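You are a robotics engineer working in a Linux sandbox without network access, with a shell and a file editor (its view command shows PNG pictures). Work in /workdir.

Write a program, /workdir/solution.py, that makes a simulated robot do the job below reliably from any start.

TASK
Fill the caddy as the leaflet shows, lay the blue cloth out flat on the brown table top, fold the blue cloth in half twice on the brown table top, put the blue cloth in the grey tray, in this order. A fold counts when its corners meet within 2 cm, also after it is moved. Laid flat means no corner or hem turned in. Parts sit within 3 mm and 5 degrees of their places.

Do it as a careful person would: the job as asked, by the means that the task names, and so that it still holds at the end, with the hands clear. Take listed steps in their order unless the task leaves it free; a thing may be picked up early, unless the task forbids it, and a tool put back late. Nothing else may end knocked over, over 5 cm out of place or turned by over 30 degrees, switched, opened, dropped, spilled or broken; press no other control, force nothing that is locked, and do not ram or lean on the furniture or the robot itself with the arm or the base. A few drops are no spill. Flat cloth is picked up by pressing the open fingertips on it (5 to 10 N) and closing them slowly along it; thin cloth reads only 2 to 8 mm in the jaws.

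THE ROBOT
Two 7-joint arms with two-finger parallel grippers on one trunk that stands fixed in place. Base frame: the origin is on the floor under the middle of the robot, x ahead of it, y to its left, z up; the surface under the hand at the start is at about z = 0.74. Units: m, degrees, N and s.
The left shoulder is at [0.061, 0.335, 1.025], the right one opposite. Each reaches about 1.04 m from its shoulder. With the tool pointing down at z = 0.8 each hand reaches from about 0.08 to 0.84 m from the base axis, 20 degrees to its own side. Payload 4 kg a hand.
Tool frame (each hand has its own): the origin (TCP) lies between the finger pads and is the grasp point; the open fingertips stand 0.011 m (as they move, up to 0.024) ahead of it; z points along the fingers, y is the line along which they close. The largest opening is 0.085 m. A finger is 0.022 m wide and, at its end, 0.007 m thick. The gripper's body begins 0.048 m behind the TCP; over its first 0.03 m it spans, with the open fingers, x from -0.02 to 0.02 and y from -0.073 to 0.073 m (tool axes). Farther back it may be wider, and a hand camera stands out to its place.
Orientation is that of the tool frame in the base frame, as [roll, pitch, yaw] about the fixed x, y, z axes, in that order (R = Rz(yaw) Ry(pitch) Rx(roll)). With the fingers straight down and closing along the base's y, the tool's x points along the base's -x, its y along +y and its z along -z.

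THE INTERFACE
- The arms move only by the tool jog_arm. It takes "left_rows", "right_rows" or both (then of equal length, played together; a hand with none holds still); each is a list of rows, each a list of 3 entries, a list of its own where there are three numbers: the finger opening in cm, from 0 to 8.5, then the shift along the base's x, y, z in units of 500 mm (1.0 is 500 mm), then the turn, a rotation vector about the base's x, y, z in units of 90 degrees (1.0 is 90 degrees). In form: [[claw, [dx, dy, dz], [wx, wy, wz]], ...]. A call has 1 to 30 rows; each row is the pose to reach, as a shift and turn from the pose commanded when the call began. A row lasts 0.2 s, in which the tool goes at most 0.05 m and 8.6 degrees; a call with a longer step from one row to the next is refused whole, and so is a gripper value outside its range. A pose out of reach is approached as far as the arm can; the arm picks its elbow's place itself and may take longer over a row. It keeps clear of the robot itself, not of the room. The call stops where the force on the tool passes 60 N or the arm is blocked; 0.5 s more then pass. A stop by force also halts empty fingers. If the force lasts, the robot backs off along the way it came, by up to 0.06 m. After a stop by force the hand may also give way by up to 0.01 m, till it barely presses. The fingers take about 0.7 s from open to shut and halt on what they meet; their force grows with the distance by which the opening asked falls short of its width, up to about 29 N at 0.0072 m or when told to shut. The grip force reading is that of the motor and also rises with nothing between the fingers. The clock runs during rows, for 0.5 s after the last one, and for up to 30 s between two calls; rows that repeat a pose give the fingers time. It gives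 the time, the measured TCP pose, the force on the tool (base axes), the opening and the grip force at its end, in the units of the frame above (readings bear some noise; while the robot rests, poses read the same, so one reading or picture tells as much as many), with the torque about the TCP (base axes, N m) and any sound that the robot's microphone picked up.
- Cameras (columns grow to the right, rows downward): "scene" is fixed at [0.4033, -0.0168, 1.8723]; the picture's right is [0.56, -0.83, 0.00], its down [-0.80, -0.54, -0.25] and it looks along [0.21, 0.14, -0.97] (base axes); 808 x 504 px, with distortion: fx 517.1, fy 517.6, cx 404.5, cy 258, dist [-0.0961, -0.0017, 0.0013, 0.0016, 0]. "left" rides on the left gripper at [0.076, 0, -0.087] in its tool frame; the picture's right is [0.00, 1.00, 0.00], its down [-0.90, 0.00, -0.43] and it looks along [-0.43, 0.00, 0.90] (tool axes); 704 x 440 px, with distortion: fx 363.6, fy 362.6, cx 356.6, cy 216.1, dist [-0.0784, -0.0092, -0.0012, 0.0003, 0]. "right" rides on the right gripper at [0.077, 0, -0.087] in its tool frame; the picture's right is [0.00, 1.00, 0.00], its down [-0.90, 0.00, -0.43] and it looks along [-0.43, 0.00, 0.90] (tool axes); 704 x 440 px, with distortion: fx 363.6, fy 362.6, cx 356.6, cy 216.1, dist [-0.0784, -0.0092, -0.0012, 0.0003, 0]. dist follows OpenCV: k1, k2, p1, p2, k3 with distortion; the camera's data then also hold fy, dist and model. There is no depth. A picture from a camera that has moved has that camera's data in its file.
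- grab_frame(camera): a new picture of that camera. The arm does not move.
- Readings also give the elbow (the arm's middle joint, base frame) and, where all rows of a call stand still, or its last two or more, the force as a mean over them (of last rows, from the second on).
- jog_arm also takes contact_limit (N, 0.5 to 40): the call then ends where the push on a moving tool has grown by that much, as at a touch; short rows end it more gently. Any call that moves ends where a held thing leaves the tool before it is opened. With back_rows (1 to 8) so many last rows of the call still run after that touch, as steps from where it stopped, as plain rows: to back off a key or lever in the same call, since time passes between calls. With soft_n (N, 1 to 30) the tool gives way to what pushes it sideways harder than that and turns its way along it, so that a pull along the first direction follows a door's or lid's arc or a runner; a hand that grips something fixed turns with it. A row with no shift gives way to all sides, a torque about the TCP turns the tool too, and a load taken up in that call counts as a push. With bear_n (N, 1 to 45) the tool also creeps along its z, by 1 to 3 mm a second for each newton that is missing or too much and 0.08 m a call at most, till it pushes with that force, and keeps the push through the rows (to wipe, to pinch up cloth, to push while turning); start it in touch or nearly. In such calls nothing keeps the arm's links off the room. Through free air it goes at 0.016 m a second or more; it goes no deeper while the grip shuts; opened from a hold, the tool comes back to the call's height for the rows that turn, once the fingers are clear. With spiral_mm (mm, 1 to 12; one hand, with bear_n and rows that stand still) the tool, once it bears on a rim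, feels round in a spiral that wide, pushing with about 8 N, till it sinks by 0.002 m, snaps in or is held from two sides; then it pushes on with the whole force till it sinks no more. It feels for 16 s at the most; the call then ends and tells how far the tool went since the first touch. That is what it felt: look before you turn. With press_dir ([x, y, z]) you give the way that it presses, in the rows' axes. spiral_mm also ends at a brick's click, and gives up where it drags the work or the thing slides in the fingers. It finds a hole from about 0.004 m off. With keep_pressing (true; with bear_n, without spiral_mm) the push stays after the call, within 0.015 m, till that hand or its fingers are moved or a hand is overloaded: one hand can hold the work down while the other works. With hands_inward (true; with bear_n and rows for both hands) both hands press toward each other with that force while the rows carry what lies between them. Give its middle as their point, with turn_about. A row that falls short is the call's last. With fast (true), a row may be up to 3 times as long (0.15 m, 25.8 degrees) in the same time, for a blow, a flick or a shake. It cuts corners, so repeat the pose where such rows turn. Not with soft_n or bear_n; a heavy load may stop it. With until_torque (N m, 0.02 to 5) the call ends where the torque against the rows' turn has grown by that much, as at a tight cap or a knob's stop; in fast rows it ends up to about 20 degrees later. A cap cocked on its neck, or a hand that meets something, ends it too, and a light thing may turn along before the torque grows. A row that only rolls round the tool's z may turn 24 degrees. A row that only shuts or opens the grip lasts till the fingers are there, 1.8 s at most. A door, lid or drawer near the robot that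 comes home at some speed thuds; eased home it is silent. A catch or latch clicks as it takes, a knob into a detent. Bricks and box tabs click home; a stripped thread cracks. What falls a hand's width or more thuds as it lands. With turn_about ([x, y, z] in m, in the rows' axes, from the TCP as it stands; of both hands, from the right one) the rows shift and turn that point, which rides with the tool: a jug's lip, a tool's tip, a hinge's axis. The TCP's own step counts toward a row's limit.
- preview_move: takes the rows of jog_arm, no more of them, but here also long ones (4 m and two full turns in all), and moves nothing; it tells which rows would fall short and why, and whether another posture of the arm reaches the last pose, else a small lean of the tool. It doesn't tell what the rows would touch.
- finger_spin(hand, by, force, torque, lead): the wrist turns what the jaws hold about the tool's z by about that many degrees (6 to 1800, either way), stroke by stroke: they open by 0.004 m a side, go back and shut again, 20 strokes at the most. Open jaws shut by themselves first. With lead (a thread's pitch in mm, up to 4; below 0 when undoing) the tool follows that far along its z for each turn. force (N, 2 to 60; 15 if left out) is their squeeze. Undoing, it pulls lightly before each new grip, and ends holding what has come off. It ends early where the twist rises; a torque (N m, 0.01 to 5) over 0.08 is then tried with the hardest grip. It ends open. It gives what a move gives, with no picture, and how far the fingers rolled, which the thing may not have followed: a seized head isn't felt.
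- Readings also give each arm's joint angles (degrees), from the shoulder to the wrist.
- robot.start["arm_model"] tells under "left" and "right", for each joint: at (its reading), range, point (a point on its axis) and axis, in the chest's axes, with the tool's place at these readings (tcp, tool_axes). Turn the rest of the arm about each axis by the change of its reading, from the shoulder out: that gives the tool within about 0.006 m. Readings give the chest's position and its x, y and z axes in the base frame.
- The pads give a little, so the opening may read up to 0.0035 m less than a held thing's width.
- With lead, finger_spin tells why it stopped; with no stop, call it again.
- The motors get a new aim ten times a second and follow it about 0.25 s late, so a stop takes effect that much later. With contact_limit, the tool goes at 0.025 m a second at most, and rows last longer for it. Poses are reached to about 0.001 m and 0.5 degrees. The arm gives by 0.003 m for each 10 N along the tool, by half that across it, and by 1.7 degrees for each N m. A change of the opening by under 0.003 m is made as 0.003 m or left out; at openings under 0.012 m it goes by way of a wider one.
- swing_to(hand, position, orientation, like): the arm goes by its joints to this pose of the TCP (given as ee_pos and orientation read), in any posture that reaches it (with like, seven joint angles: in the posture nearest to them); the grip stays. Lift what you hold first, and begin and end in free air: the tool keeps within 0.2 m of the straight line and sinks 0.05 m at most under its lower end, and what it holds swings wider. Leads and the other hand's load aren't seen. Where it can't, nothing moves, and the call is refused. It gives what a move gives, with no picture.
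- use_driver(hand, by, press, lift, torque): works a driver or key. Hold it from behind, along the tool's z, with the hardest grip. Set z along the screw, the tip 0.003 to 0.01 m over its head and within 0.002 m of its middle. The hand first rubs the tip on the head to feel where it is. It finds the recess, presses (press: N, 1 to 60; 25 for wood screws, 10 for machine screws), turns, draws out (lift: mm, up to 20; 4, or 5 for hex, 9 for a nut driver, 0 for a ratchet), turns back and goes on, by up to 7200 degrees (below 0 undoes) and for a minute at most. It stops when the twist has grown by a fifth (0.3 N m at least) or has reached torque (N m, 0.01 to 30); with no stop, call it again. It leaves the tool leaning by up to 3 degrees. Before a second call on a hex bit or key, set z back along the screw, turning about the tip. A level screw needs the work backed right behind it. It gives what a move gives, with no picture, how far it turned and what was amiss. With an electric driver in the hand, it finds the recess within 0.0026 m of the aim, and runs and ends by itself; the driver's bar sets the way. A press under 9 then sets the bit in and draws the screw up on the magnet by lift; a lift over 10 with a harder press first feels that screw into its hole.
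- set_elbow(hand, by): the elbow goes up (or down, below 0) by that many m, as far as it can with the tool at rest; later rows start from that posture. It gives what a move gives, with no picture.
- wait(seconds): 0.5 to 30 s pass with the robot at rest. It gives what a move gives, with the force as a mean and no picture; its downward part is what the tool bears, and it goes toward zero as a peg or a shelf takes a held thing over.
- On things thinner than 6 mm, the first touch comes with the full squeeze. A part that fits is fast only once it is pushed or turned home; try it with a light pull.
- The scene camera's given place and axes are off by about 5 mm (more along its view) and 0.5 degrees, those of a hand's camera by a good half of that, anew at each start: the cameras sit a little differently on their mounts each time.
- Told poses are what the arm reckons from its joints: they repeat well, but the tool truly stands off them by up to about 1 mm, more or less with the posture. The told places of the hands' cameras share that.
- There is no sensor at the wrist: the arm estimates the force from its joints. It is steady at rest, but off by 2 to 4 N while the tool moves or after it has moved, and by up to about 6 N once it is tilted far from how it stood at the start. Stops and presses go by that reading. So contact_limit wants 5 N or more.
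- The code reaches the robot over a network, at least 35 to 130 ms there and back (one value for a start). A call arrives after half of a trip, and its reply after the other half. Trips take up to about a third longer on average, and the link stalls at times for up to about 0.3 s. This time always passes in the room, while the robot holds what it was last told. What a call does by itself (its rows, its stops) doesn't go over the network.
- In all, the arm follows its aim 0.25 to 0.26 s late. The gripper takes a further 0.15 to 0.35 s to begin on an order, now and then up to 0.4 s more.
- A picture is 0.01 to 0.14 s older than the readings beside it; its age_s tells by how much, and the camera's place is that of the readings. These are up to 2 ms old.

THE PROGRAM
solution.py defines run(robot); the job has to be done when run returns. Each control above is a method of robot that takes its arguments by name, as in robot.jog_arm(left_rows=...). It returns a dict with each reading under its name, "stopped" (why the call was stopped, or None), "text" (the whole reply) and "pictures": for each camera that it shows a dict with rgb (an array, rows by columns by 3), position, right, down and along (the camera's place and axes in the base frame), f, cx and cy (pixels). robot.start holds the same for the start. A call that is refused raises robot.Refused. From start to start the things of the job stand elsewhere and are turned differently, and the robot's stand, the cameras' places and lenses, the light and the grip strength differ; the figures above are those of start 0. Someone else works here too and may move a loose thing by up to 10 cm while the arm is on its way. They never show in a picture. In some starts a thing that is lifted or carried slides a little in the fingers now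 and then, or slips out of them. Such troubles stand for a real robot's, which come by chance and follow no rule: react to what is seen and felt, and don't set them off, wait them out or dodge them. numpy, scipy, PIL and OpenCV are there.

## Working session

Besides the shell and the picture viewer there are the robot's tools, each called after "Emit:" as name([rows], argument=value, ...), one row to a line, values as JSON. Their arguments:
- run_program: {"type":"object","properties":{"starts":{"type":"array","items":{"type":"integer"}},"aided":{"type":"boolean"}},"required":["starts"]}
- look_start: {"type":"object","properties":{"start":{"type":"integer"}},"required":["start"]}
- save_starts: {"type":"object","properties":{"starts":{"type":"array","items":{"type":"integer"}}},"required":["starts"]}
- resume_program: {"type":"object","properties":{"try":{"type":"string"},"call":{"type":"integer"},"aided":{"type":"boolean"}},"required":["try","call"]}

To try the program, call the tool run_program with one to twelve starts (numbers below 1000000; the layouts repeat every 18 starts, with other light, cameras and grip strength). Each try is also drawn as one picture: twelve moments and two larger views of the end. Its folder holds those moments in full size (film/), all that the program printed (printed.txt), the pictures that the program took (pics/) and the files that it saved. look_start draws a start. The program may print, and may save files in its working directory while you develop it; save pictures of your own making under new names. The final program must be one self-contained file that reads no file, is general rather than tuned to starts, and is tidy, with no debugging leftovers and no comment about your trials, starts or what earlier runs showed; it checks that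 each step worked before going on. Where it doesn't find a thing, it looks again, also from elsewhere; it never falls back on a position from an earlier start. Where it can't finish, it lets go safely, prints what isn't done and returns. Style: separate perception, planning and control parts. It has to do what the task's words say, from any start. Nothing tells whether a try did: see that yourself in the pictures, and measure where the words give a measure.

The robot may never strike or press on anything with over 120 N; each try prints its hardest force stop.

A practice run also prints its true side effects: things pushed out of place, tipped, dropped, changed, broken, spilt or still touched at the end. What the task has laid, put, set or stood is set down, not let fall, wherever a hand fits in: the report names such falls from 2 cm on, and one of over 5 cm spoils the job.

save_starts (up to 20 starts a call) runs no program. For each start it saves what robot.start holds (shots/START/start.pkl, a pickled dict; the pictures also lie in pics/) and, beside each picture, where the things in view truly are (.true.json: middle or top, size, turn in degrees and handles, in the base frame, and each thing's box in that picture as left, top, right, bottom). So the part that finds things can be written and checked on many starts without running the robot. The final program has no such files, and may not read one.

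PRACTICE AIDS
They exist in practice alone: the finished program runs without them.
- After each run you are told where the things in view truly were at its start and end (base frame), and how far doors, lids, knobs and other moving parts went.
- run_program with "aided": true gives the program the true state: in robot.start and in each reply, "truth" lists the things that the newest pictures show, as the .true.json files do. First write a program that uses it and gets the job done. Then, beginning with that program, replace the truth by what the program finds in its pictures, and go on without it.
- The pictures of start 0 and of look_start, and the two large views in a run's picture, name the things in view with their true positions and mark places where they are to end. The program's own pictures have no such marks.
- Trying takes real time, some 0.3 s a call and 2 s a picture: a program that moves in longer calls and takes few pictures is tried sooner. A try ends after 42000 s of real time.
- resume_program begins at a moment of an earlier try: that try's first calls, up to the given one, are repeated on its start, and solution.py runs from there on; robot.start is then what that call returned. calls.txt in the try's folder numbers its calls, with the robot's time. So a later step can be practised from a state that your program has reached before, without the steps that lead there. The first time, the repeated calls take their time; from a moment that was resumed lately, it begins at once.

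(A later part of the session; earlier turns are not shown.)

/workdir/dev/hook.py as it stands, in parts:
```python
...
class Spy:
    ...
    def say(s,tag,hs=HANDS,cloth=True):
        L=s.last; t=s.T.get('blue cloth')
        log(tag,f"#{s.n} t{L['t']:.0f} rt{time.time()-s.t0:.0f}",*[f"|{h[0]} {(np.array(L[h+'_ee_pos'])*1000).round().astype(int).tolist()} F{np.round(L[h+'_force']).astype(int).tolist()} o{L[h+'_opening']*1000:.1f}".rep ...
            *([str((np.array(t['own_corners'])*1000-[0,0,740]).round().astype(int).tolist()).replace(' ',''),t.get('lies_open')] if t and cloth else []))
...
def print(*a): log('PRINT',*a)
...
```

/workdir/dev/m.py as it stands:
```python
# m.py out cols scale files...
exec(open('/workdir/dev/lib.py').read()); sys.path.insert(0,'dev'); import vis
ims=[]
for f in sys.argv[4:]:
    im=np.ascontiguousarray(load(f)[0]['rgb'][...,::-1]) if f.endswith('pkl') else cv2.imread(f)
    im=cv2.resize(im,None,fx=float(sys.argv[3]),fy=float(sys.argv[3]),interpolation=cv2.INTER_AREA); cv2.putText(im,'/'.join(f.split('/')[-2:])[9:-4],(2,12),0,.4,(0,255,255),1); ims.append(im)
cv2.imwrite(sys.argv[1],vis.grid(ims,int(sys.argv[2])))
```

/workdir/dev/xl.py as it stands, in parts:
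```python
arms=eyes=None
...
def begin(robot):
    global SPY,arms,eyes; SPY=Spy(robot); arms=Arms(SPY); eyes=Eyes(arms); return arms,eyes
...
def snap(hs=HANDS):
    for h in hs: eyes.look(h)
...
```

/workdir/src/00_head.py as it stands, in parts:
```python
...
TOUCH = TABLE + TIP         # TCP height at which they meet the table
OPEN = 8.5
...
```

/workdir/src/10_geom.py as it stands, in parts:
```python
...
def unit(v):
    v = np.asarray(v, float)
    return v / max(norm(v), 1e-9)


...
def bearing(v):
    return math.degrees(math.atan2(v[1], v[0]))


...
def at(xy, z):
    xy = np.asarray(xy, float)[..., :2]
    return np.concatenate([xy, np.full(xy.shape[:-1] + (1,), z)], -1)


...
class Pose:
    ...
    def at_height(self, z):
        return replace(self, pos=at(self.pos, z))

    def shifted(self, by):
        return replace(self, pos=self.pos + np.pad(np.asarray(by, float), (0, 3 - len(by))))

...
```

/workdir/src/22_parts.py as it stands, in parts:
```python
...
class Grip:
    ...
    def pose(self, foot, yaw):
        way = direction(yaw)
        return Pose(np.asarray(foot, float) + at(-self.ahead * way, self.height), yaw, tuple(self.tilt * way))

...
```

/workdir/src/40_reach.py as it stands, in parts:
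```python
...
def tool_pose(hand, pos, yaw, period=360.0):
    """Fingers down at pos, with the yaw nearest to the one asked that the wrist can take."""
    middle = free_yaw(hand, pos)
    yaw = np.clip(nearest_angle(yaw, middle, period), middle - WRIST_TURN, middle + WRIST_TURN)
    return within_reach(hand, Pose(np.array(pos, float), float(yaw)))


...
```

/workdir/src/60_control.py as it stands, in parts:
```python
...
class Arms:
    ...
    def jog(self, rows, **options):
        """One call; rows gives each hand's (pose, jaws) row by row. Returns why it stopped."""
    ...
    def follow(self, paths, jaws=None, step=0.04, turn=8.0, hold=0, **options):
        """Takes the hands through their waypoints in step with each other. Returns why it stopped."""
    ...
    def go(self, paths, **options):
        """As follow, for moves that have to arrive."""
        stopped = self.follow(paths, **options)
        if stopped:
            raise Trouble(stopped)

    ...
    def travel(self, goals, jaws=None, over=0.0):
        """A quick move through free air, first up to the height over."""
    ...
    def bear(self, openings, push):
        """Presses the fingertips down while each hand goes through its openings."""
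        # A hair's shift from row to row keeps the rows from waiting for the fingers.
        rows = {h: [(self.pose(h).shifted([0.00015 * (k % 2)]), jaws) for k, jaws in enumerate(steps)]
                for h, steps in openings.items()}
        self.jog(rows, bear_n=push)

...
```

```bash
cd /workdir; cat dev/hook.py dev/xl.py dev/g1.py dev/g3.py dev/g4.py dev/g5.py dev/f3.py dev/f1.py dev/tail.py dev/mk.sh dev/lib.py dev/o.py dev/vis.py dev/passes.py
```

```text
# ================= dev hooks
import pickle, time
def log(*a):
    with open('log.txt','a') as f: f.write(' '.join(map(str,a))+'\n')
class Spy:
    def __init__(s,robot):
        s.r=robot; s.start=robot.start; s.Refused=robot.Refused; s.T={}; s.n=0; s.t0=time.time(); s.last=robot.start; s.upd(robot.start); s.k=0
    def upd(s,r):
        for t in r.get('truth',[]): s.T[t['name']]=t
    def __getattr__(s,name):
        def call(**kw):
            r=getattr(s.r,name)(**kw); s.n+=1; s.upd(r)
            if 'left_ee_pos' in r: s.last=r
            if name=='grab_frame':
                import sys; f=sys._getframe(1); names=[]
                while f and len(names)<4:
                    if f.f_code.co_name not in('picture','<listcomp>','<dictcomp>','g'): names.append(f.f_code.co_name)
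                    f=f.f_back
                cam=kw['camera']; s.k+=1; tag=names[1] if names[0]=='look' and len(names)>1 else names[0]
                pickle.dump((r['pictures'][cam],dict(s.T),{k:v for k,v in s.last.items() if k not in('pictures','truth')}),open(f'p{s.n:03d}{cam[0]}_{tag}.pkl','wb'))
            elif r.get('stopped') and 'as much as was asked' not in r['stopped']: log('  STOP',s.n,str(r['stopped'])[:110])
            return r
        return call
    def say(s,tag,hs=HANDS,cloth=True):
        L=s.last; t=s.T.get('blue cloth')
        log(tag,f"#{s.n} t{L['t']:.0f} rt{time.time()-s.t0:.0f}",*[f"|{h[0]} {(np.array(L[h+'_ee_pos'])*1000).round().astype(int).tolist()} F{np.round(L[h+'_force']).astype(int).tolist()} o{L[h+'_opening']*1000:.1f}".replace(', ',',') for h in hs],
            *([str((np.array(t['own_corners'])*1000-[0,0,740]).round().astype(int).tolist()).replace(' ',''),t.get('lies_open')] if t and cloth else []))
def trace(cls,name,hs=HANDS,cloth=True):
    f=getattr(cls,name)
    def g(self,*a,**k):
        try: r=f(self,*a,**k)
        except Trouble as e: SPY.say(name+' TROUBLE '+str(e),hs,cloth); raise
        SPY.say(name+(' -> '+str(np.round(r,3)) if isinstance(r,(float,bool,np.bool_)) else ''),hs,cloth); return r
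    setattr(cls,name,g)
_print=print
def print(*a): log('PRINT',*a)
def _wrap_survey(f):
    def survey(self,*a,**k):
        had={h:self.mounts[h] is None for h in HANDS}; r=f(self,*a,**k)
        for h in HANDS:
            if had[h] and self.mounts[h] is not None: log('mount',h,(self.mounts[h]*1000).round(2))
        return r
    return survey
Eyes.survey=_wrap_survey(Eyes.survey)
def spyfn(name,fmt):
    f=globals()[name]
    def g(*a,**k):
        r=f(*a,**k); log('  ',name,fmt(r,*a)); return r
    globals()[name]=g
arms=eyes=None
def corners(): return np.array(SPY.T['blue cloth']['own_corners'])
def pairs():
    c=corners(); return ' '.join(f'{i}{j}:{norm(c[i]-c[j])*1e3:.0f}' for i,j in itertools.combinations(range(4),2) if norm(c[i]-c[j])<0.08)
def begin(robot):
    global SPY,arms,eyes; SPY=Spy(robot); arms=Arms(SPY); eyes=Eyes(arms); return arms,eyes
def look(tag='look',z=1.06):
    c=SPY.T['blue cloth']['centre']; arms.travel({h:tool_pose(h,[c[0],c[1]+SIDE[h]*.13,z],-90*SIDE[h]) for h in HANDS},OPEN,over=0.9)
    for h in HANDS: eyes.look(h)
    SPY.say('LOOK '+tag+' '+pairs(),[])
def snap(hs=HANDS):
    for h in hs: eyes.look(h)
def press_pinch(P,w,push,steps=2,lift=0.015):
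    arms.follow({h:[p.at_height(TOUCH+0.003)] for h,p in P.items()},step=0.015)
    arms.bear({h:[w,w,w]+list(np.linspace(w,0,steps+1)[1:]) for h in P},push); SPY.say('shut',list(P),False)
    arms.follow({h:[arms.pose(h).shifted([0,0,lift])] for h in P}); SPY.say('pinched',list(P))
def lay(H,end,way,across,wd,yaws,lean=0,step=.02):
    def pp(back,z): return {h:Pose(at(end-way*back+SIDE[h]*wd/2*across,TOUCH+z),yaws[h],tuple(-SIDE[h]*lean*across)) for h in HANDS}
    st=[pp(H+.08,H+.02),pp(H+.05,H-.005),pp(H-.01,H-.035),pp(.03,.022),pp(0,.004)]
    arms.go({h:[st[0][h]] for h in HANDS},step=0.03); SPY.say('hang')
    arms.go({h:[s[h] for s in st[1:]] for h in HANDS},step=step); SPY.say('laid '+pairs())
def release(w=1.5):
    arms.set_jaws(HANDS,w); arms.go({h:[arms.pose(h).shifted([0,0,.05])] for h in HANDS},step=.025); SPY.say('released '+pairs())
def skew(tag,ps=((0,2),(0,3))):
    c=corners()[:,:2]; a,b=arms.pose('left'),arms.pose('right'); u=unit(a.xy-b.xy); v=leftward(u); L=np.column_stack([(c-b.xy)@u,np.abs((c-b.xy)@v)])*1e3
    log('   SKEW',tag,[(L[i]-L[j]).round().astype(int).tolist() for i,j in ps],'tq',[np.round(SPY.last[h+'_torque'],2).tolist() for h in HANDS])
def pinch2(P,w,push,steps=4,slide=None,lift=0.012,pre=3):
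    """slide: hand -> xy shift over the closing"""
    arms.follow({h:[p.at_height(TOUCH+0.003)] for h,p in P.items()},step=0.015)
    ops=[w]*pre+list(np.linspace(w,0,steps+1)[1:]); sh=[0]*pre+list(np.linspace(0,1,steps+1)[1:]); slide=slide or {}
    arms.jog({h:[(arms.pose(h).shifted([0.00015*(k%2)]).shifted(f*np.array(slide.get(h,(0,0)))),o) for k,(o,f) in enumerate(zip(ops,sh))] for h in P},bear_n=push); SPY.say('shut',list(P),False)
    if lift: arms.follow({h:[arms.pose(h).shifted([0,0,lift])] for h in P}); SPY.say('pinched',list(P))
def iron(sw,pin_xy,a,b,gap=.0035,step=.012):
    pn='left' if sw=='right' else 'right'; u=unit(np.subtract(b,a)); best=None
    for y1 in (90,-90):
        for y2 in range(0,360,30):
            S=tool_pose(sw,at(a,TOUCH),bearing(u)+y1); Pn=tool_pose(pn,at(pin_xy,TOUCH),y2)
            sc=min(gap_between_hands(S,Pn),.04)-abs(nearest_angle(S.yaw-bearing(u)-y1,0))/200-(abs(S.yaw-free_yaw(sw,a))+abs(Pn.yaw-free_yaw(pn,pin_xy)))/20000
            if best is None or sc>best[0]: best=(sc,S,Pn)
    _,S,Pn=best
    arms.travel({sw:S.at_height(.79),pn:Pn.at_height(.79)},0.0,over=.84)
    arms.follow({sw:[S.at_height(TOUCH+.004)],pn:[Pn.at_height(TOUCH+.002)]},step=.015)
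    arms.jog({pn:[(arms.pose(pn),0.0)]*3},bear_n=14,keep_pressing=True); SPY.say('pin',HANDS,False)
    p=arms.pose(sw).at_height(TOUCH+gap); arms.follow({sw:[p,p.shifted(np.subtract(b,a)*.65)]},step=step); SPY.say('half')
    arms.follow({sw:[p.shifted(np.subtract(b,a))]},step=step); SPY.say('swiped')
    arms.go({h:[arms.pose(h).shifted([0,0,.04])] for h in HANDS})
def pin_and(sw,pin_xy,a,u):
    pn='left' if sw=='right' else 'right'; best=None
    for y1 in (90,-90):
        for y2 in range(0,360,30):
            S=tool_pose(sw,at(a,TOUCH),bearing(u)+y1); Pn=tool_pose(pn,at(pin_xy,TOUCH),y2)
            sc=min(gap_between_hands(S,Pn),.04)-abs(nearest_angle(S.yaw-bearing(u)-y1,0))/200-(abs(S.yaw-free_yaw(sw,a))+abs(Pn.yaw-free_yaw(pn,pin_xy)))/20000
            if best is None or sc>best[0]: best=(sc,S,Pn)
    _,S,Pn=best
    arms.travel({sw:S.at_height(.79),pn:Pn.at_height(.79)},0.0,over=.84)
    arms.follow({sw:[S.at_height(TOUCH+.008)],pn:[Pn.at_height(TOUCH+.002)]},step=.015)
    arms.jog({pn:[(arms.pose(pn),0.0)]*3},bear_n=10,keep_pressing=True); return S
def run(robot):
    begin(robot); look('start'); c=corners()[:,:2]
    order=np.argsort(c[:,0]); near,far=c[order[:2]].mean(0),c[order[2:]].mean(0); u=unit(far-near); a=bearing(u)
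    P={'right':tool_pose('right',at(near+u*0.016,TOUCH),a-180),'left':tool_pose('left',at(far-u*0.016,TOUCH),a-180)}
    arms.travel({h:p.at_height(.815) for h,p in P.items()},3.8,over=.89); press_pinch(P,3.8,8,3)
    P={h:arms.pose(h) for h in HANDS}; H=0.124
    arms.go({h:[p.at_height(TOUCH+H+0.02)] for h,p in P.items()},step=0.03); SPY.say('up'); snap()
    mid=(P['left'].xy+P['right'].xy)/2; wd=norm(P['left'].xy-P['right'].xy); end=np.array([0.5,-0.02]); way=np.array([0,1.])
    def pp(back,z): return {h:tool_pose(h,at(end-way*back+[SIDE[h]*wd/2,0],TOUCH+z),-180) for h in HANDS}
    st=[pp(H+.08,H+.02),pp(H+.05,H-.005),pp(H-.01,H-.035),pp(.03,.022),pp(0,.004)]
    arms.go({h:[st[0][h]] for h in HANDS},step=0.03); SPY.say('hang')
    arms.go({h:[s[h] for s in st[1:]] for h in HANDS},step=0.02); SPY.say('laid '+pairs()); snap()
    arms.set_jaws(HANDS,1.5); arms.go({h:[arms.pose(h).shifted([0,0,.05])] for h in HANDS},step=.025); SPY.say('released '+pairs())
    look('fold1')
def run(robot):
    begin(robot); W=6.0
    P={'left':Pose(at([.508,-.024],TOUCH),-90),'right':Pose(at([.508,-.138],TOUCH),-270)}
    arms.travel({h:p.at_height(.8) for h,p in P.items()},W,over=.89)
    pinch2(P,W,7,5,{'left':(0,-.002),'right':(0,.002)}); skew('a'); snap()
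def run(robot):
    begin(robot); arms.jaws={h:0.0 for h in HANDS}
    P={h:arms.pose(h) for h in HANDS}; H=0.128
    arms.go({h:[p.at_height(TOUCH+H+0.02)] for h,p in P.items()},step=0.03); SPY.say('up'); snap()
    lay(H,np.array([.33,.08]),np.array([-1.,0]),np.array([0,1.]),norm(P['left'].xy-P['right'].xy),{'left':-90,'right':-270},0); snap()
    release(2.0); look('fold2')
    t=TrayWork.__new__(TrayWork); t.arms,t.eyes=arms,eyes; t.place=Placed(np.array([.766,-.171]),0.); t.slide_to(Placed(np.array([.55,-.18]),4.)); SPY.say('tray')
def run(robot):
    begin(robot); m=np.array([.415,-.052]); c=np.array((.572,-.187)); u=unit(c-m)
    S=pin_and('right',m-u*.01,c-u*.05,u)
    for d,z in((-.022,.009),(-.012,.006),(-.004,.002)):
        arms.follow({'right':[replace(S,pos=at(c+u*d,TOUCH+z))]},step=.01); SPY.say(f'{d} {z}')
    arms.bear({'right':[0.]*4},10); SPY.say('pressed')
    arms.go({h:[arms.pose(h).shifted([0,0,.04])] for h in HANDS}); SPY.say('lifted')
    arms.travel({'right':tool_pose('right',at(c-u*.0,.83),bearing(u)+180)},OPEN,over=.83); snap(['right']); SPY.say('after')
for n in('check_seat','stand_up','set_down'): trace(CaddyWork,n,['left'],False)
trace(Arms,'lower',['left'],False); trace(TrayWork,'slide_to',['right'],False)
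spyfn('slide_of',lambda r,v,p,s:f'{p.name} {r[0]*1e3:.1f} {r[1]:.2f}'); spyfn('refine_part',lambda r,v,p,s:f'{norm(r[0].foot-s.foot)*1e3:.1f} {r[1]:.2f}'); spyfn('refine_caddy',lambda r,v,g,*a:f'{norm(r[0].xy-g.xy)*1e3:.1f} {r[1]:.2f}')
def run(robot):
    global SPY; SPY=robot=Spy(robot); arms=Arms(robot); eyes=Eyes(arms); arms.jaws={h:OPEN for h in HANDS}
    views=eyes.survey(); arms.travel({'right':RESTING['right']})
    caddy=CaddyWork(arms,eyes).fill(views)
    views=eyes.survey(); tray=TrayWork(arms,eyes,views); bare=bare_table(views,TABLE_GRID)
    blue=mean_of(np.array([v.seen(cloth_pixels(v),TABLE_GRID.level(TABLE+.01)) for v in views]))>.6
    blue&=(TABLE_GRID.xy[...,1]>-.3)&(TABLE_GRID.xy[...,1]<.35); c=TABLE_GRID.xy[largest_patch(blue)].mean(0)
    cloth=find_cloth(views,c); taken=obstacles(bare,TABLE_GRID,caddy,tray.place,cloth); area=plan_work_area(taken,TABLE_GRID,near_edge(bare,TABLE_GRID)); park=plan_parking(taken,TABLE_GRID,area,tray.place)
    log(area,park.xy,tray.place.xy,tray.place.yaw); tray.slide_to(park)
for n in('take','stretch','spread_once'): trace(ClothWork,n)
def run(robot):
    global SPY; SPY=robot=Spy(robot); arms=Arms(robot); eyes=Eyes(robot)
    dev_survey(arms,eyes); area,posts=dev_park(arms); log(area)
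    w=ClothWork(arms,eyes,area,posts,SPY.T['blue cloth']['centre'][:2]); let_go=[]; tried=[]; passes=0
    for i in range(7):
        c=w.look(); SPY.say(f'LOOK area {c.area/CLOTH**2:.2f}',[])
        if passes==3: break
        hold=plan_spreading(c,posts,let_go,tried)
        if hold is None: log('no hold'); break
        got=w.take(hold)
        if len(got)<2:
            tried+=[hold.pinches[h].xy for h in HANDS if h not in got]; arms.unpinch(HANDS); continue
        let_go=w.spread_once(hold); tried=[]; passes+=1
_run=run
def run(robot):
    try: _run(robot)
    except Exception:
        import traceback; log(traceback.format_exc()[-900:])
cat src/*.py dev/hook.py dev/xl.py dev/$1.py dev/tail.py > solution.py; python3 dev/names.py solution.py
import glob,pickle,sys,os
for _f in sorted(glob.glob('/workdir/src/[0-5]*.py')): exec(compile(open(_f).read(),_f,'exec'))
def load(f):
    p,T,R=pickle.load(open(f,'rb')); return p,T,R
def rpose(R,h): return pose_of(R[h+'_ee_pos'],Rotation.from_euler('xyz',R[h+'_orientation'],degrees=True),-180)
S12=[1,2,3,4,5,7,8,9,10,13,14,17]
import re,json
def mounts(d):
    M={h:np.zeros(6) for h in HANDS}
    for l in open(d+'/log.txt'):
        m=re.match(r'mount (\w+) \[(.*)\]',l)
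        if m: M[m[1]]=np.array(m[2].split(),float)/1000
    if int(os.path.basename(d)[:3])<=17:
        if d not in _MC:
            _MC[d]={}
            for h in HANDS:
                L=[load(f) for f in sorted(glob.glob(d+f'/p*{h[0]}_dev_survey.pkl'))[:3]]; _MC[d][h]=find_mount([l[0] for l in L],rpose(L[-1][2],h),L[-1][2][h+'_opening'])
        return _MC[d]
    return M
_MC={}
def vw(f):
    p,T,R=load(f); h='left' if os.path.basename(f)[4]=='l' else 'right'; return View(p,mounts(os.path.dirname(f))[h],R[h+'_opening']),T,R
D18=[f'runs/016_start{s}' for s in(1,3,7,9,10,14)]+[f'runs/017_start{s}' for s in(18,20,22,23,24,26,29,30,31,33,34,35)]
def survey(d):
    L=[vw(f) for f in sorted(glob.glob(d+'/p*survey.pkl'))[:6]]; return [l[0] for l in L],L[-1][1]
np.set_printoptions(precision=2,suppress=True,linewidth=170)
# o.py out cols half res files... : ortho views round the cloth with true corners
exec(open('/workdir/dev/lib.py').read()); sys.path.insert(0,'dev'); import vis
half,res=float(sys.argv[3]),float(sys.argv[4])
cv2.imwrite(sys.argv[1],vis.grid([vis.clothview(f,half,res,'/'.join(f.split('/')[-2:])[:3]+f.split('/')[-1][:5]) for f in sys.argv[5:]],int(sys.argv[2])))
import numpy as np, cv2, pickle
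def proj(p,P):
    P=np.asarray(P,float); R=np.array([p['right'],p['down'],p['along']],float)
    c=(P-np.array(p['position']))@R.T; x=c[...,0]/c[...,2]; y=c[...,1]/c[...,2]; r=x*x+y*y
    k1,k2,p1,p2,k3=p['dist']; d=1+k1*r+k2*r*r+k3*r**3
    u=(x*d+2*p1*x*y+p2*(r+2*x*x))*p['f']+p['cx']; v=(y*d+p1*(r+2*y*y)+2*p2*x*y)*p['fy']+p['cy']
    bad=(c[...,2]<0.02)|(r>2.2); u=np.where(bad,-1e3,u)
    return np.stack([u,v],-1)
def ortho(p,c,half,res,z=0.742):
    hx,hy=(half,half) if np.isscalar(half) else half
    xs=c[0]+hx-np.arange(int(2*hx/res))*res; ys=c[1]+hy-np.arange(int(2*hy/res))*res
    Xg,Yg=np.meshgrid(xs,ys,indexing='ij'); uv=proj(p,np.stack([Xg,Yg,Xg*0+z],-1)).astype(np.float32)
    im=cv2.remap(np.ascontiguousarray(p['rgb'][...,::-1]),uv[...,0],uv[...,1],cv2.INTER_CUBIC)
    return im,lambda q:(int(round((c[1]+hy-q[1])/res)),int(round((c[0]+hx-q[0])/res)))
def onplane(p,P,z=0.742):
    o=np.array(p['position']); P=np.array(P); return o+(P-o)*(z-o[2])/(P[2]-o[2])
def grid(ims,cols):
    H=max(i.shape[0] for i in ims);W=max(i.shape[1] for i in ims)
    R=-(-len(ims)//cols); M=np.zeros((R*H,cols*W,3),np.uint8)
    for k,i in enumerate(ims): M[k//cols*H:k//cols*H+i.shape[0],k%cols*W:k%cols*W+i.shape[1]]=i
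    return M
def clothview(f,half=0.2,res=0.001,label=None):
    p,T,_=pickle.load(open(f,'rb')); t=T['blue cloth']
    im,px=ortho(p,t['centre'],half,res)
    for k,q in enumerate(t['own_corners']):
        a=px(onplane(p,q)); cv2.circle(im,a,3,(0,0,255),1); cv2.putText(im,str(k),(a[0]+5,a[1]-5),0,0.45,(0,255,255),1)
    cv2.putText(im,(label or f.split('_')[-1][:-4])+f" {t['lies_open']}",(3,14),0,0.45,(255,255,255),1)
    return im
if __name__=='__main__':
    import sys,os
    out,cols,half,res=sys.argv[1],int(sys.argv[2]),float(sys.argv[3]),float(sys.argv[4])
    cv2.imwrite(out,grid([clothview(f,half,res) for f in sys.argv[5:] if os.path.exists(f)],cols))
def raw(f): return np.ascontiguousarray(pickle.load(open(f,'rb'))[0]['rgb'][...,::-1])
def stack(parts):
    W=max(p.shape[1] for p in parts); return np.vstack([np.pad(p,((0,0),(0,W-p.shape[1]),(0,0))) for p in parts])
# montage of the looks of runs: passes.py out run_dirs...
exec(open('/workdir/dev/lib.py').read()); sys.path.insert(0,'dev'); import vis,re
def mounts(d):
    M={h:np.zeros(6) for h in HANDS}
    for l in open(d+'/log.txt'):
        m=re.match(r'mount (\w+) \[(.*)\]',l)
        if m: M[m[1]]=np.array(m[2].split(),float)/1000
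    return M
def looks(d,pat='look'):
    fs=sorted(glob.glob(d+'/p*.pkl')); out=[]
    for a,b in zip(fs,fs[1:]):
        na,nb=(int(os.path.basename(f)[1:4]) for f in(a,b))
        if nb==na+1 and os.path.basename(a)[4]=='l' and os.path.basename(b)[4]=='r' and 'survey' not in a and 'look' in a: out.append((a,b))
    return out
def cell(d,a,b,half=0.2,res=0.002,which=0):
    M=mounts(d); pa,_,_=load(a); pb,T,_=load(b); V=[View(pa,M['left']),View(pb,M['right'])]; t=T['blue cloth']; c0=np.array(t['centre'][:2])
    g=Grid(c0-half,c0+half,res); im=np.ascontiguousarray(V[which].sample(V[which].rgb,g.level(0.745))[::-1,::-1,::-1].astype(np.uint8))
    px=lambda q:(int((c0[1]+half-q[1])/res),int((c0[0]+half-q[0])/res))
    c=find_cloth(V,c0)
    if c is not None:
        for q in c.outline[::6]: cv2.circle(im,px(q),0,(255,255,255),-1)
        for k in c.tips:
            if k.angle<118: cv2.putText(im,str(int(k.angle)),tuple(np.add(px(k.xy-0.018*k.inward),(-8,3))),0,0.3,(0,255,0),1)
    for k,q in enumerate(t['own_corners']): cv2.putText(im,str(k),tuple(np.add(px(q),(-3,4))),0,0.38,(0,0,255),1)
    cv2.putText(im,f"{d.split('start')[-1]}#{os.path.basename(a)[1:4]} {t['lies_open']}",(2,10),0,0.38,(0,255,255),1)
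    return im
if __name__=='__main__':
    rows=[[cell(d,a,b) for a,b in looks(d)] for d in sys.argv[2:]]; n=max(map(len,rows)); Z=np.zeros((200,200,3),np.uint8)
    cv2.imwrite(sys.argv[1],vis.grid([c for r in rows for c in r+[Z]*(n-len(r))],n))
```

```bash
cd /workdir; python3 dev/passes.py tmp/a.png runs/016_start1 runs/016_start3 runs/016_start7 runs/016_start9 runs/016_start10 runs/016_start14; python3 -c "
import cv2;print(cv2.imread('tmp/a.png').shape)"; cat runs/016_start7/log.txt | cut -c1-220; ls runs | tr '\n' ' '
```

```text
(1206, 1200, 3)
mount left [-1.8  2.5  0.6 -0.2 -1.  -2.5]
mount right [-0.6  0.1  3.1 -0.   0.3 -2.5]
WorkArea(near=0.33, right=-0.5, left=0.07)
LOOK area 0.24 #19 t25 rt71 [[415,0,14],[443,-52,1],[563,-159,4],[533,6,1]] 0.23
take #23 t43 rt228 |l [441,-15,778] F[-1,0,2] o1.6 |r [556,-141,776] F[1,-1,2] o2.9 [[414,-3,28],[441,-45,1],[553,-133,30],[545,20,1]] 0.22
  STOP 25 stopped in row 13 (right hand): the force on the tool changed by as much as was asked; the commanded pose now 
stretch -> 0.383 #25 t52 rt329 |l [674,5,1040] F[-1,-3,0] o1.6 |r [675,-390,1040] F[1,4,2] o2.9 [[658,24,279],[682,-184,143],[680,-384,295],[697,-163,149]] 0.13
spread_once #29 t61 rt431 |l [346,-58,812] F[0,0,1] o40.9 |r [344,-444,814] F[2,0,2] o39.6 [[318,-51,1],[506,-267,1],[335,-443,29],[498,-249,8]] 0.45
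LOOK area 0.48 #32 t65 rt443 [[318,-51,1],[506,-267,1],[335,-444,29],[498,-249,8]] 0.45
take #36 t78 rt549 |l [485,-266,777] F[-1,-1,1] o0.0 |r [354,-435,780] F[1,1,2] o2.0 [[320,-66,1],[508,-283,1],[348,-437,25],[499,-264,5]] 0.45
LOOK area 0.47 #42 t86 rt607 [[316,-54,1],[510,-264,1],[340,-430,15],[500,-244,4]] 0.46
take #47 t101 rt696 |l [319,-79,776] F[-1,-1,2] o2.3 |r [487,-264,778] F[0,1,2] o2.0 [[317,-54,18],[511,-261,1],[349,-435,15],[497,-254,4]] 0.44
  STOP 49 stopped in row 3 (left hand): the force on the tool changed by as much as was asked; the commanded pose now li
stretch -> 0.256 #49 t107 rt758 |l [269,-58,1040] F[-1,-1,1] o2.3 |r [270,-326,1041] F[1,4,0] o2.0 [[287,-41,282],[301,-76,36],[295,-320,42],[298,-314,269]] 0.13
spread_once #53 t117 rt834 |l [601,-65,814] F[-1,0,1] o40.3 |r [600,-322,813] F[1,0,0] o40.0 [[616,-45,4],[378,-73,1],[356,-347,19],[587,-304,1]] 0.85
LOOK area 0.90 #57 t122 rt847 [[616,-45,4],[378,-73,1],[356,-347,19],[587,-304,1]] 0.85
take #61 t136 rt966 |l [593,-75,776] F[0,-2,1] o2.0 |r [588,-309,776] F[3,1,1] o2.3 [[619,-55,26],[377,-78,1],[372,-356,18],[588,-313,0]] 0.77
  STOP 63 stopped in row 2 (left hand): the force on the tool changed by as much as was asked; the commanded pose now li
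stretch -> 0.225 #63 t142 rt1012 |l [270,-74,1041] F[1,-4,1] o2.0 |r [270,-311,1040] F[-1,5,0] o1.6 [[298,-57,291],[273,-76,24],[278,-339,59],[308,-311,276]] 0.13
spread_once #67 t152 rt1085 |l [600,-64,812] F[0,1,2] o40.0 |r [601,-291,815] F[4,0,1] o39.6 [[624,-34,10],[343,-59,1],[377,-340,20],[574,-315,1]] 0.83
LOOK area 0.89 #70 t154 rt1092 [[624,-34,10],[343,-59,1],[377,-340,20],[574,-315,1]] 0.83
002_start0 003_start16 004_start1 004_start10 004_start13 004_start14 004_start17 004_start2 004_start3 004_start4 004_start5 004_start7 004_start8 004_start9 005_start1 005_start10 005_start13 005_start17 005_start4 005_start8 006_start17 007_start17 008_start17 009_start17 010_start17 011_start17 012_start17 013_start17 014_start17 015_start17 016_start1 016_start10 016_start14 016_start3 016_start7 016_start9 017_start18 017_start20 017_start22 017_start23 017_start24 017_start26 017_start29 017_start30 017_start31 017_start33 017_start34 017_start35 018_start36 018_start39 018_start43 018_start45 018_start47 018_start52 019_start36 019_start52 020_start36 021_start17 022_start17 023_start17 024_start17 025_start17 026_start17 027_start17 028_start17 029_start17 030_start17 
```

View /workdir/tmp/a.png

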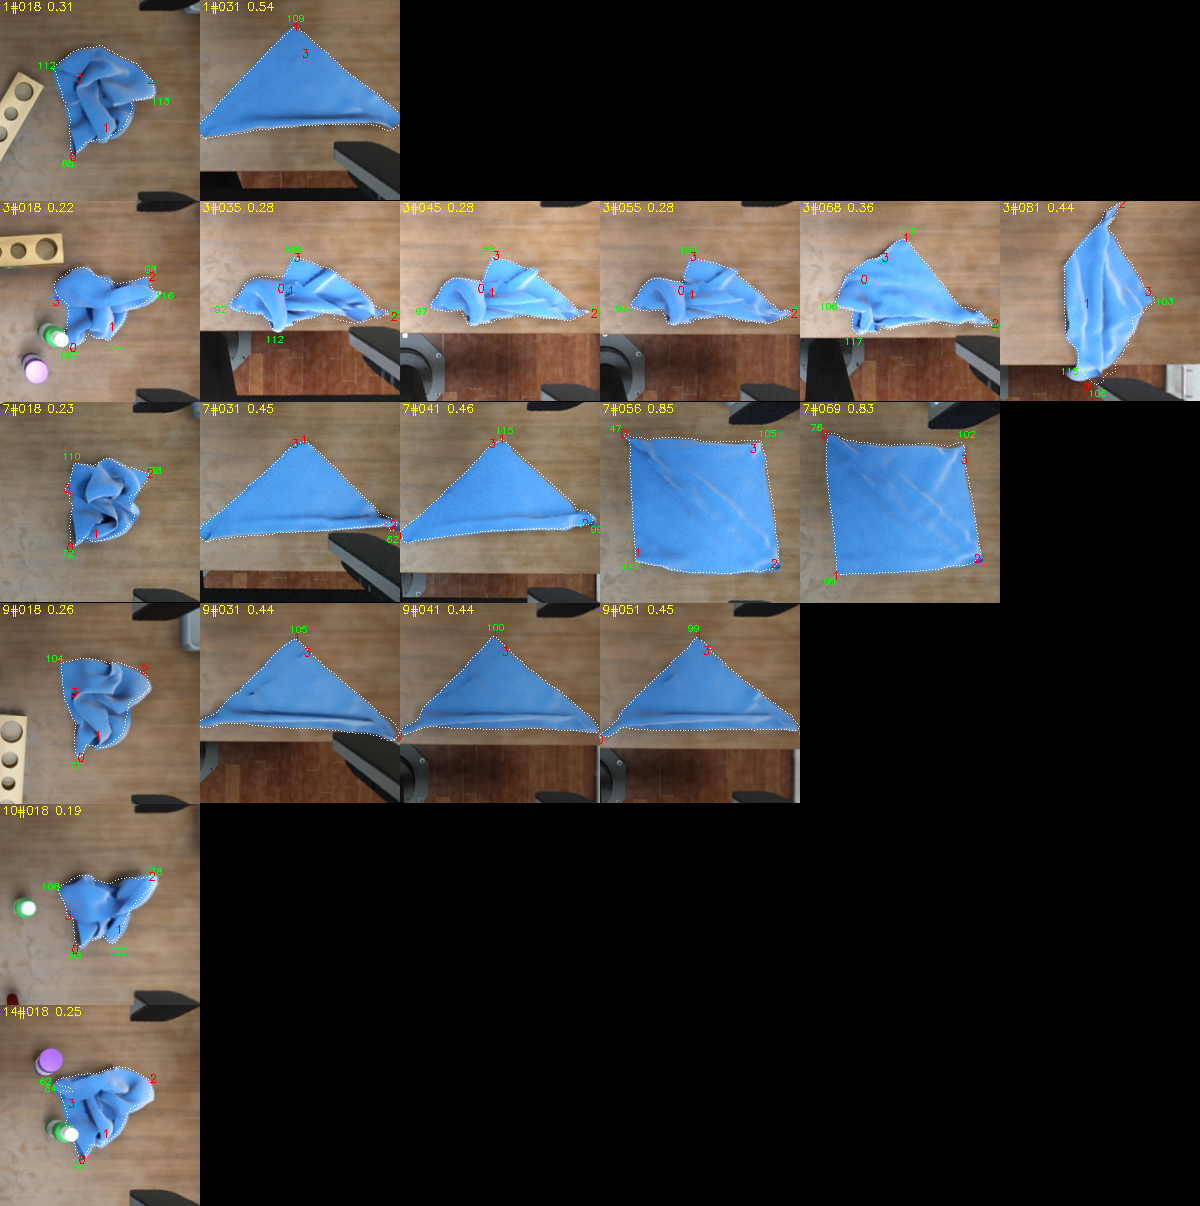

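```bash
cd /workdir; cat runs/030_start17/log.txt | cut -c1-200; tail -3 runs/030_start17/calls.txt | cut -c1-200; cat > dev/g6.py <<'E'
def run(robot):
    begin(robot); m=np.array([.415,-.052]); c=np.array((.572,-.187)); u=unit(c-m)
    def peek(tag):
        arms.travel({'right':tool_pose('right',at(c,.83),bearing(u)+180)},OPEN,over=.81); snap(['right']); SPY.say(tag,[])
    arms.follow({'left':[arms.pose('left').at_height(TOUCH+.002)]},step=.015)
    arms.jog({'left':[(arms.pose('left'),0.0)]*3},bear_n=10,keep_pressing=True)
    S=tool_pose('right',at(c,TOUCH),bearing(u)+180)
    for secs in (0,10):
        arms.travel({'right':replace(S,pos=at(c-u*.05,.785))},0.0,over=.80)
        arms.follow({'right':[replace(S,pos=at(c+u*d,TOUCH+z)) for d,z in((-.045,.008),(-.024,.006),(-.016,.002))]},step=.01); SPY.say('over',['right'])
        arms.bear({'right':[0.]*4},15); SPY.say('pressed',['right'])
        if secs: arms.jog({'right':[(arms.pose('right'),0.0)]*3},bear_n=30,keep_pressing=True); SPY.wait(seconds=secs)
        arms.go({'right':[arms.pose('right').shifted([0,0,.03])]}); peek(f'after {secs}')
E
sh dev/mk.sh g6
```

```text
-0.022 0.009 #5 t115 rt39 |l [408,-46,765] F[-1,0,10] o0.0 |r [555,-173,773] F[0,0,-1] o0.0 [[547,103,8],[559,-179,15],[283,-202,1],[262,64,8]] 0.95
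-0.012 0.006 #6 t116 rt47 |l [408,-46,765] F[-1,0,9] o0.0 |r [563,-179,769] F[-1,0,-1] o0.0 [[547,103,8],[565,-190,6],[283,-202,1],[262,64,8]] 0.95
-0.004 0.002 #7 t117 rt51 |l [408,-46,765] F[-1,0,9] o0.0 |r [568,-184,766] F[0,0,-1] o0.0 [[547,103,8],[566,-191,1],[283,-202,1],[262,64,8]] 0.95
pressed #8 t118 rt60 |l [408,-46,765] F[0,-1,10] o0.0 |r [570,-184,765] F[-2,0,10] o0.0 [[547,103,8],[566,-191,0],[283,-202,1],[262,64,8]] 0.95
lifted #9 t119 rt70 |l [408,-46,801] F[0,0,1] o0.0 |r [569,-184,799] F[0,0,0] o0.0 [[547,103,8],[562,-185,15],[283,-202,1],[262,64,8]] 0.95
after #11 t122 rt77 |l [407,-46,801] F[0,-1,2] o0.0 |r [572,-187,829] F[0,0,1] o84.8 [[547,103,8],[562,-185,15],[283,-202,1],[262,64,8]] 0.95
67 119.1 s jog_arm
68 121.6 s jog_arm
69 121.7 s grab_frame
```

Emit:
resume_program(try="030_start17", call=69, aided=true)

```text
start 17: the program ran to its end; ended at 151 s after 14 calls; force stops 0; side effects: screen cloth is still touched; picture: runs/031_start17/film.png
truly, at the start (base frame, m): cleaning caddy middle [0.591, 0.309, 0.755], turned 84.0 degrees; screen cleaner middle [0.315, 0.405, 0.791], turned -58.0 degrees; dusting brush middle [0.564, 0.484, 0.783], turned 49.0 degrees; swab tube middle [0.424, 0.272, 0.782], turned -29.0 degrees; putty tub middle [0.474, 0.339, 0.769], turned 178.0 degrees; blue cloth middle [0.524, 0.104, 0.758], its own corners [[0.426, 0.16, 0.75], [0.46, 0.113, 0.741], [0.545, 0.004, 0.741], [0.573, 0.146, 0.753]], 26% lying open; brown table top top [0.64, -0.18, 0.74], turned -90.0 degrees; cloth tray top [0.463, -0.182, 0.744], turned -86.0 degrees; grey tray middle [0.463, -0.182, 0.752], turned -86.0 degrees; teal patch lead middle [0.608, 0.653, 0.743]; white spacer middle [0.465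, -0.36, 0.751], turned -90.0 degrees; caddy leaflet middle [0.834, 0.257, 0.873], turned -91.0 degrees; teal plug middle [0.718, 0.633, 0.746], turned -90.0 degrees; white spacer middle [0.39, -0.36, 0.751], turned -90.0 degrees; white spacer middle [0.465, -0.406, 0.751], turned -90.0 degrees; teal plug middle [0.718, 0.673, 0.746], turned -90.0 degrees
truly, at the end (base frame, m): cleaning caddy middle [0.595, 0.309, 0.755], turned 86.0 degrees; screen cleaner middle [0.315, 0.405, 0.791], turned -58.0 degrees; dusting brush middle [0.564, 0.484, 0.783], turned 49.0 degrees; swab tube middle [0.424, 0.272, 0.782], turned -29.0 degrees; putty tub middle [0.474, 0.339, 0.769], turned 178.0 degrees; blue cloth middle [0.413, -0.056, 0.742], its own corners [[0.547, 0.103, 0.748], [0.564, -0.188, 0.753], [0.283, -0.203, 0.741], [0.262, 0.064, 0.748]], 95% lying open; brown table top top [0.64, -0.18, 0.74], turned -90.0 degrees; cloth tray top [0.766, -0.171, 0.744], turned -90.0 degrees; white spacer middle [0.465, -0.36, 0.751], turned -90.0 degrees; grey tray middle [0.766, -0.171, 0.752], turned -90.0 degrees; white spacer middle [0.465, -0.406, 0.751], turned -90.0 degrees; white spacer middle [0.39, -0.36, 0.751], turned -90.0 degrees; white spacer middle [0.39, -0.406, 0.751], turned -90.0 degrees; blue node board middle [0.58, -0.476, 0.765], turned -90.0 degrees; board rest middle [0.58, -0.605, 0.748], turned -90.0 degrees
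```

```bash
cd /workdir; cat runs/031*/log.txt | cut -c1-200; python3 dev/m.py tmp/a.png 3 0.7 runs/030_start17/p*.pkl runs/031*/p*.pkl
```

```text
over #4 t129 rt49 |r [560,-176,766] F[0,0,1] o0.0 [[547,103,8],[567,-192,1],[283,-202,1],[262,64,8]] 0.95
pressed #5 t130 rt62 |r [561,-176,765] F[-2,-1,15] o0.0 [[547,103,8],[567,-191,0],[283,-202,1],[262,64,8]] 0.95
after 0 #8 t133 rt84 [[547,103,8],[563,-187,13],[283,-202,1],[262,64,8]] 0.95
over #10 t137 rt120 |r [560,-177,766] F[0,0,2] o0.0 [[547,103,8],[567,-192,1],[283,-202,1],[262,64,8]] 0.95
pressed #11 t138 rt133 |r [561,-176,765] F[-4,-1,16] o0.0 [[547,103,8],[568,-191,0],[283,-202,1],[262,64,8]] 0.95
Traceback (most recent call last):
  File "solution.py", line 1544, in run
    try: _run(robot)
         ~~~~^^^^^^^
  File "solution.py", line 1541, in run
    arms.go({'right':[arms.pose('right').shifted([0,0,.03])]}); peek(f'after {secs}')
    ~~~~~~~^^^^^^^^^^^^^^^^^^^^^^^^^^^^^^^^^^^^^^^^^^^^^^^^^^^
  File "solution.py", line 1071, in go
    raise Trouble(stopped)
<run_path>.Trouble: the right arm fell short
```

View /workdir/tmp/a.png

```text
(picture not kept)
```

```bash
cd /workdir; ls runs/021_start17/*.pkl runs/006_start17/*.pkl runs/027_start17/*.pkl | tr '\n' ' '; python3 dev/o.py tmp/a.png 3 0.19 0.0008 $(ls runs/021_start17/p*l_look.pkl) runs/016_start7/p069l*.pkl $(ls runs/021_start17/p*r_look.pkl) runs/016_start7/p070r*.pkl
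```

```text
runs/006_start17/a0.pkl runs/006_start17/a1.pkl runs/006_start17/b0.pkl runs/006_start17/b1.pkl runs/006_start17/b2.pkl runs/006_start17/b3.pkl runs/021_start17/p002l_look.pkl runs/021_start17/p003r_look.pkl runs/021_start17/p009l_snap.pkl runs/021_start17/p010r_snap.pkl runs/021_start17/p013l_snap.pkl runs/021_start17/p014r_snap.pkl runs/021_start17/p018l_look.pkl runs/021_start17/p019r_look.pkl runs/027_start17/p002l_snap.pkl runs/027_start17/p003r_snap.pkl runs/027_start17/p006l_snap.pkl runs/027_start17/p007r_snap.pkl runs/027_start17/p011l_look.pkl runs/027_start17/p012r_look.pkl runs/027_start17/p016r_look.pkl runs/027_start17/p019r_look.pkl runs/027_start17/p028r_look.pkl runs/027_start17/p031r_look.pkl 
```

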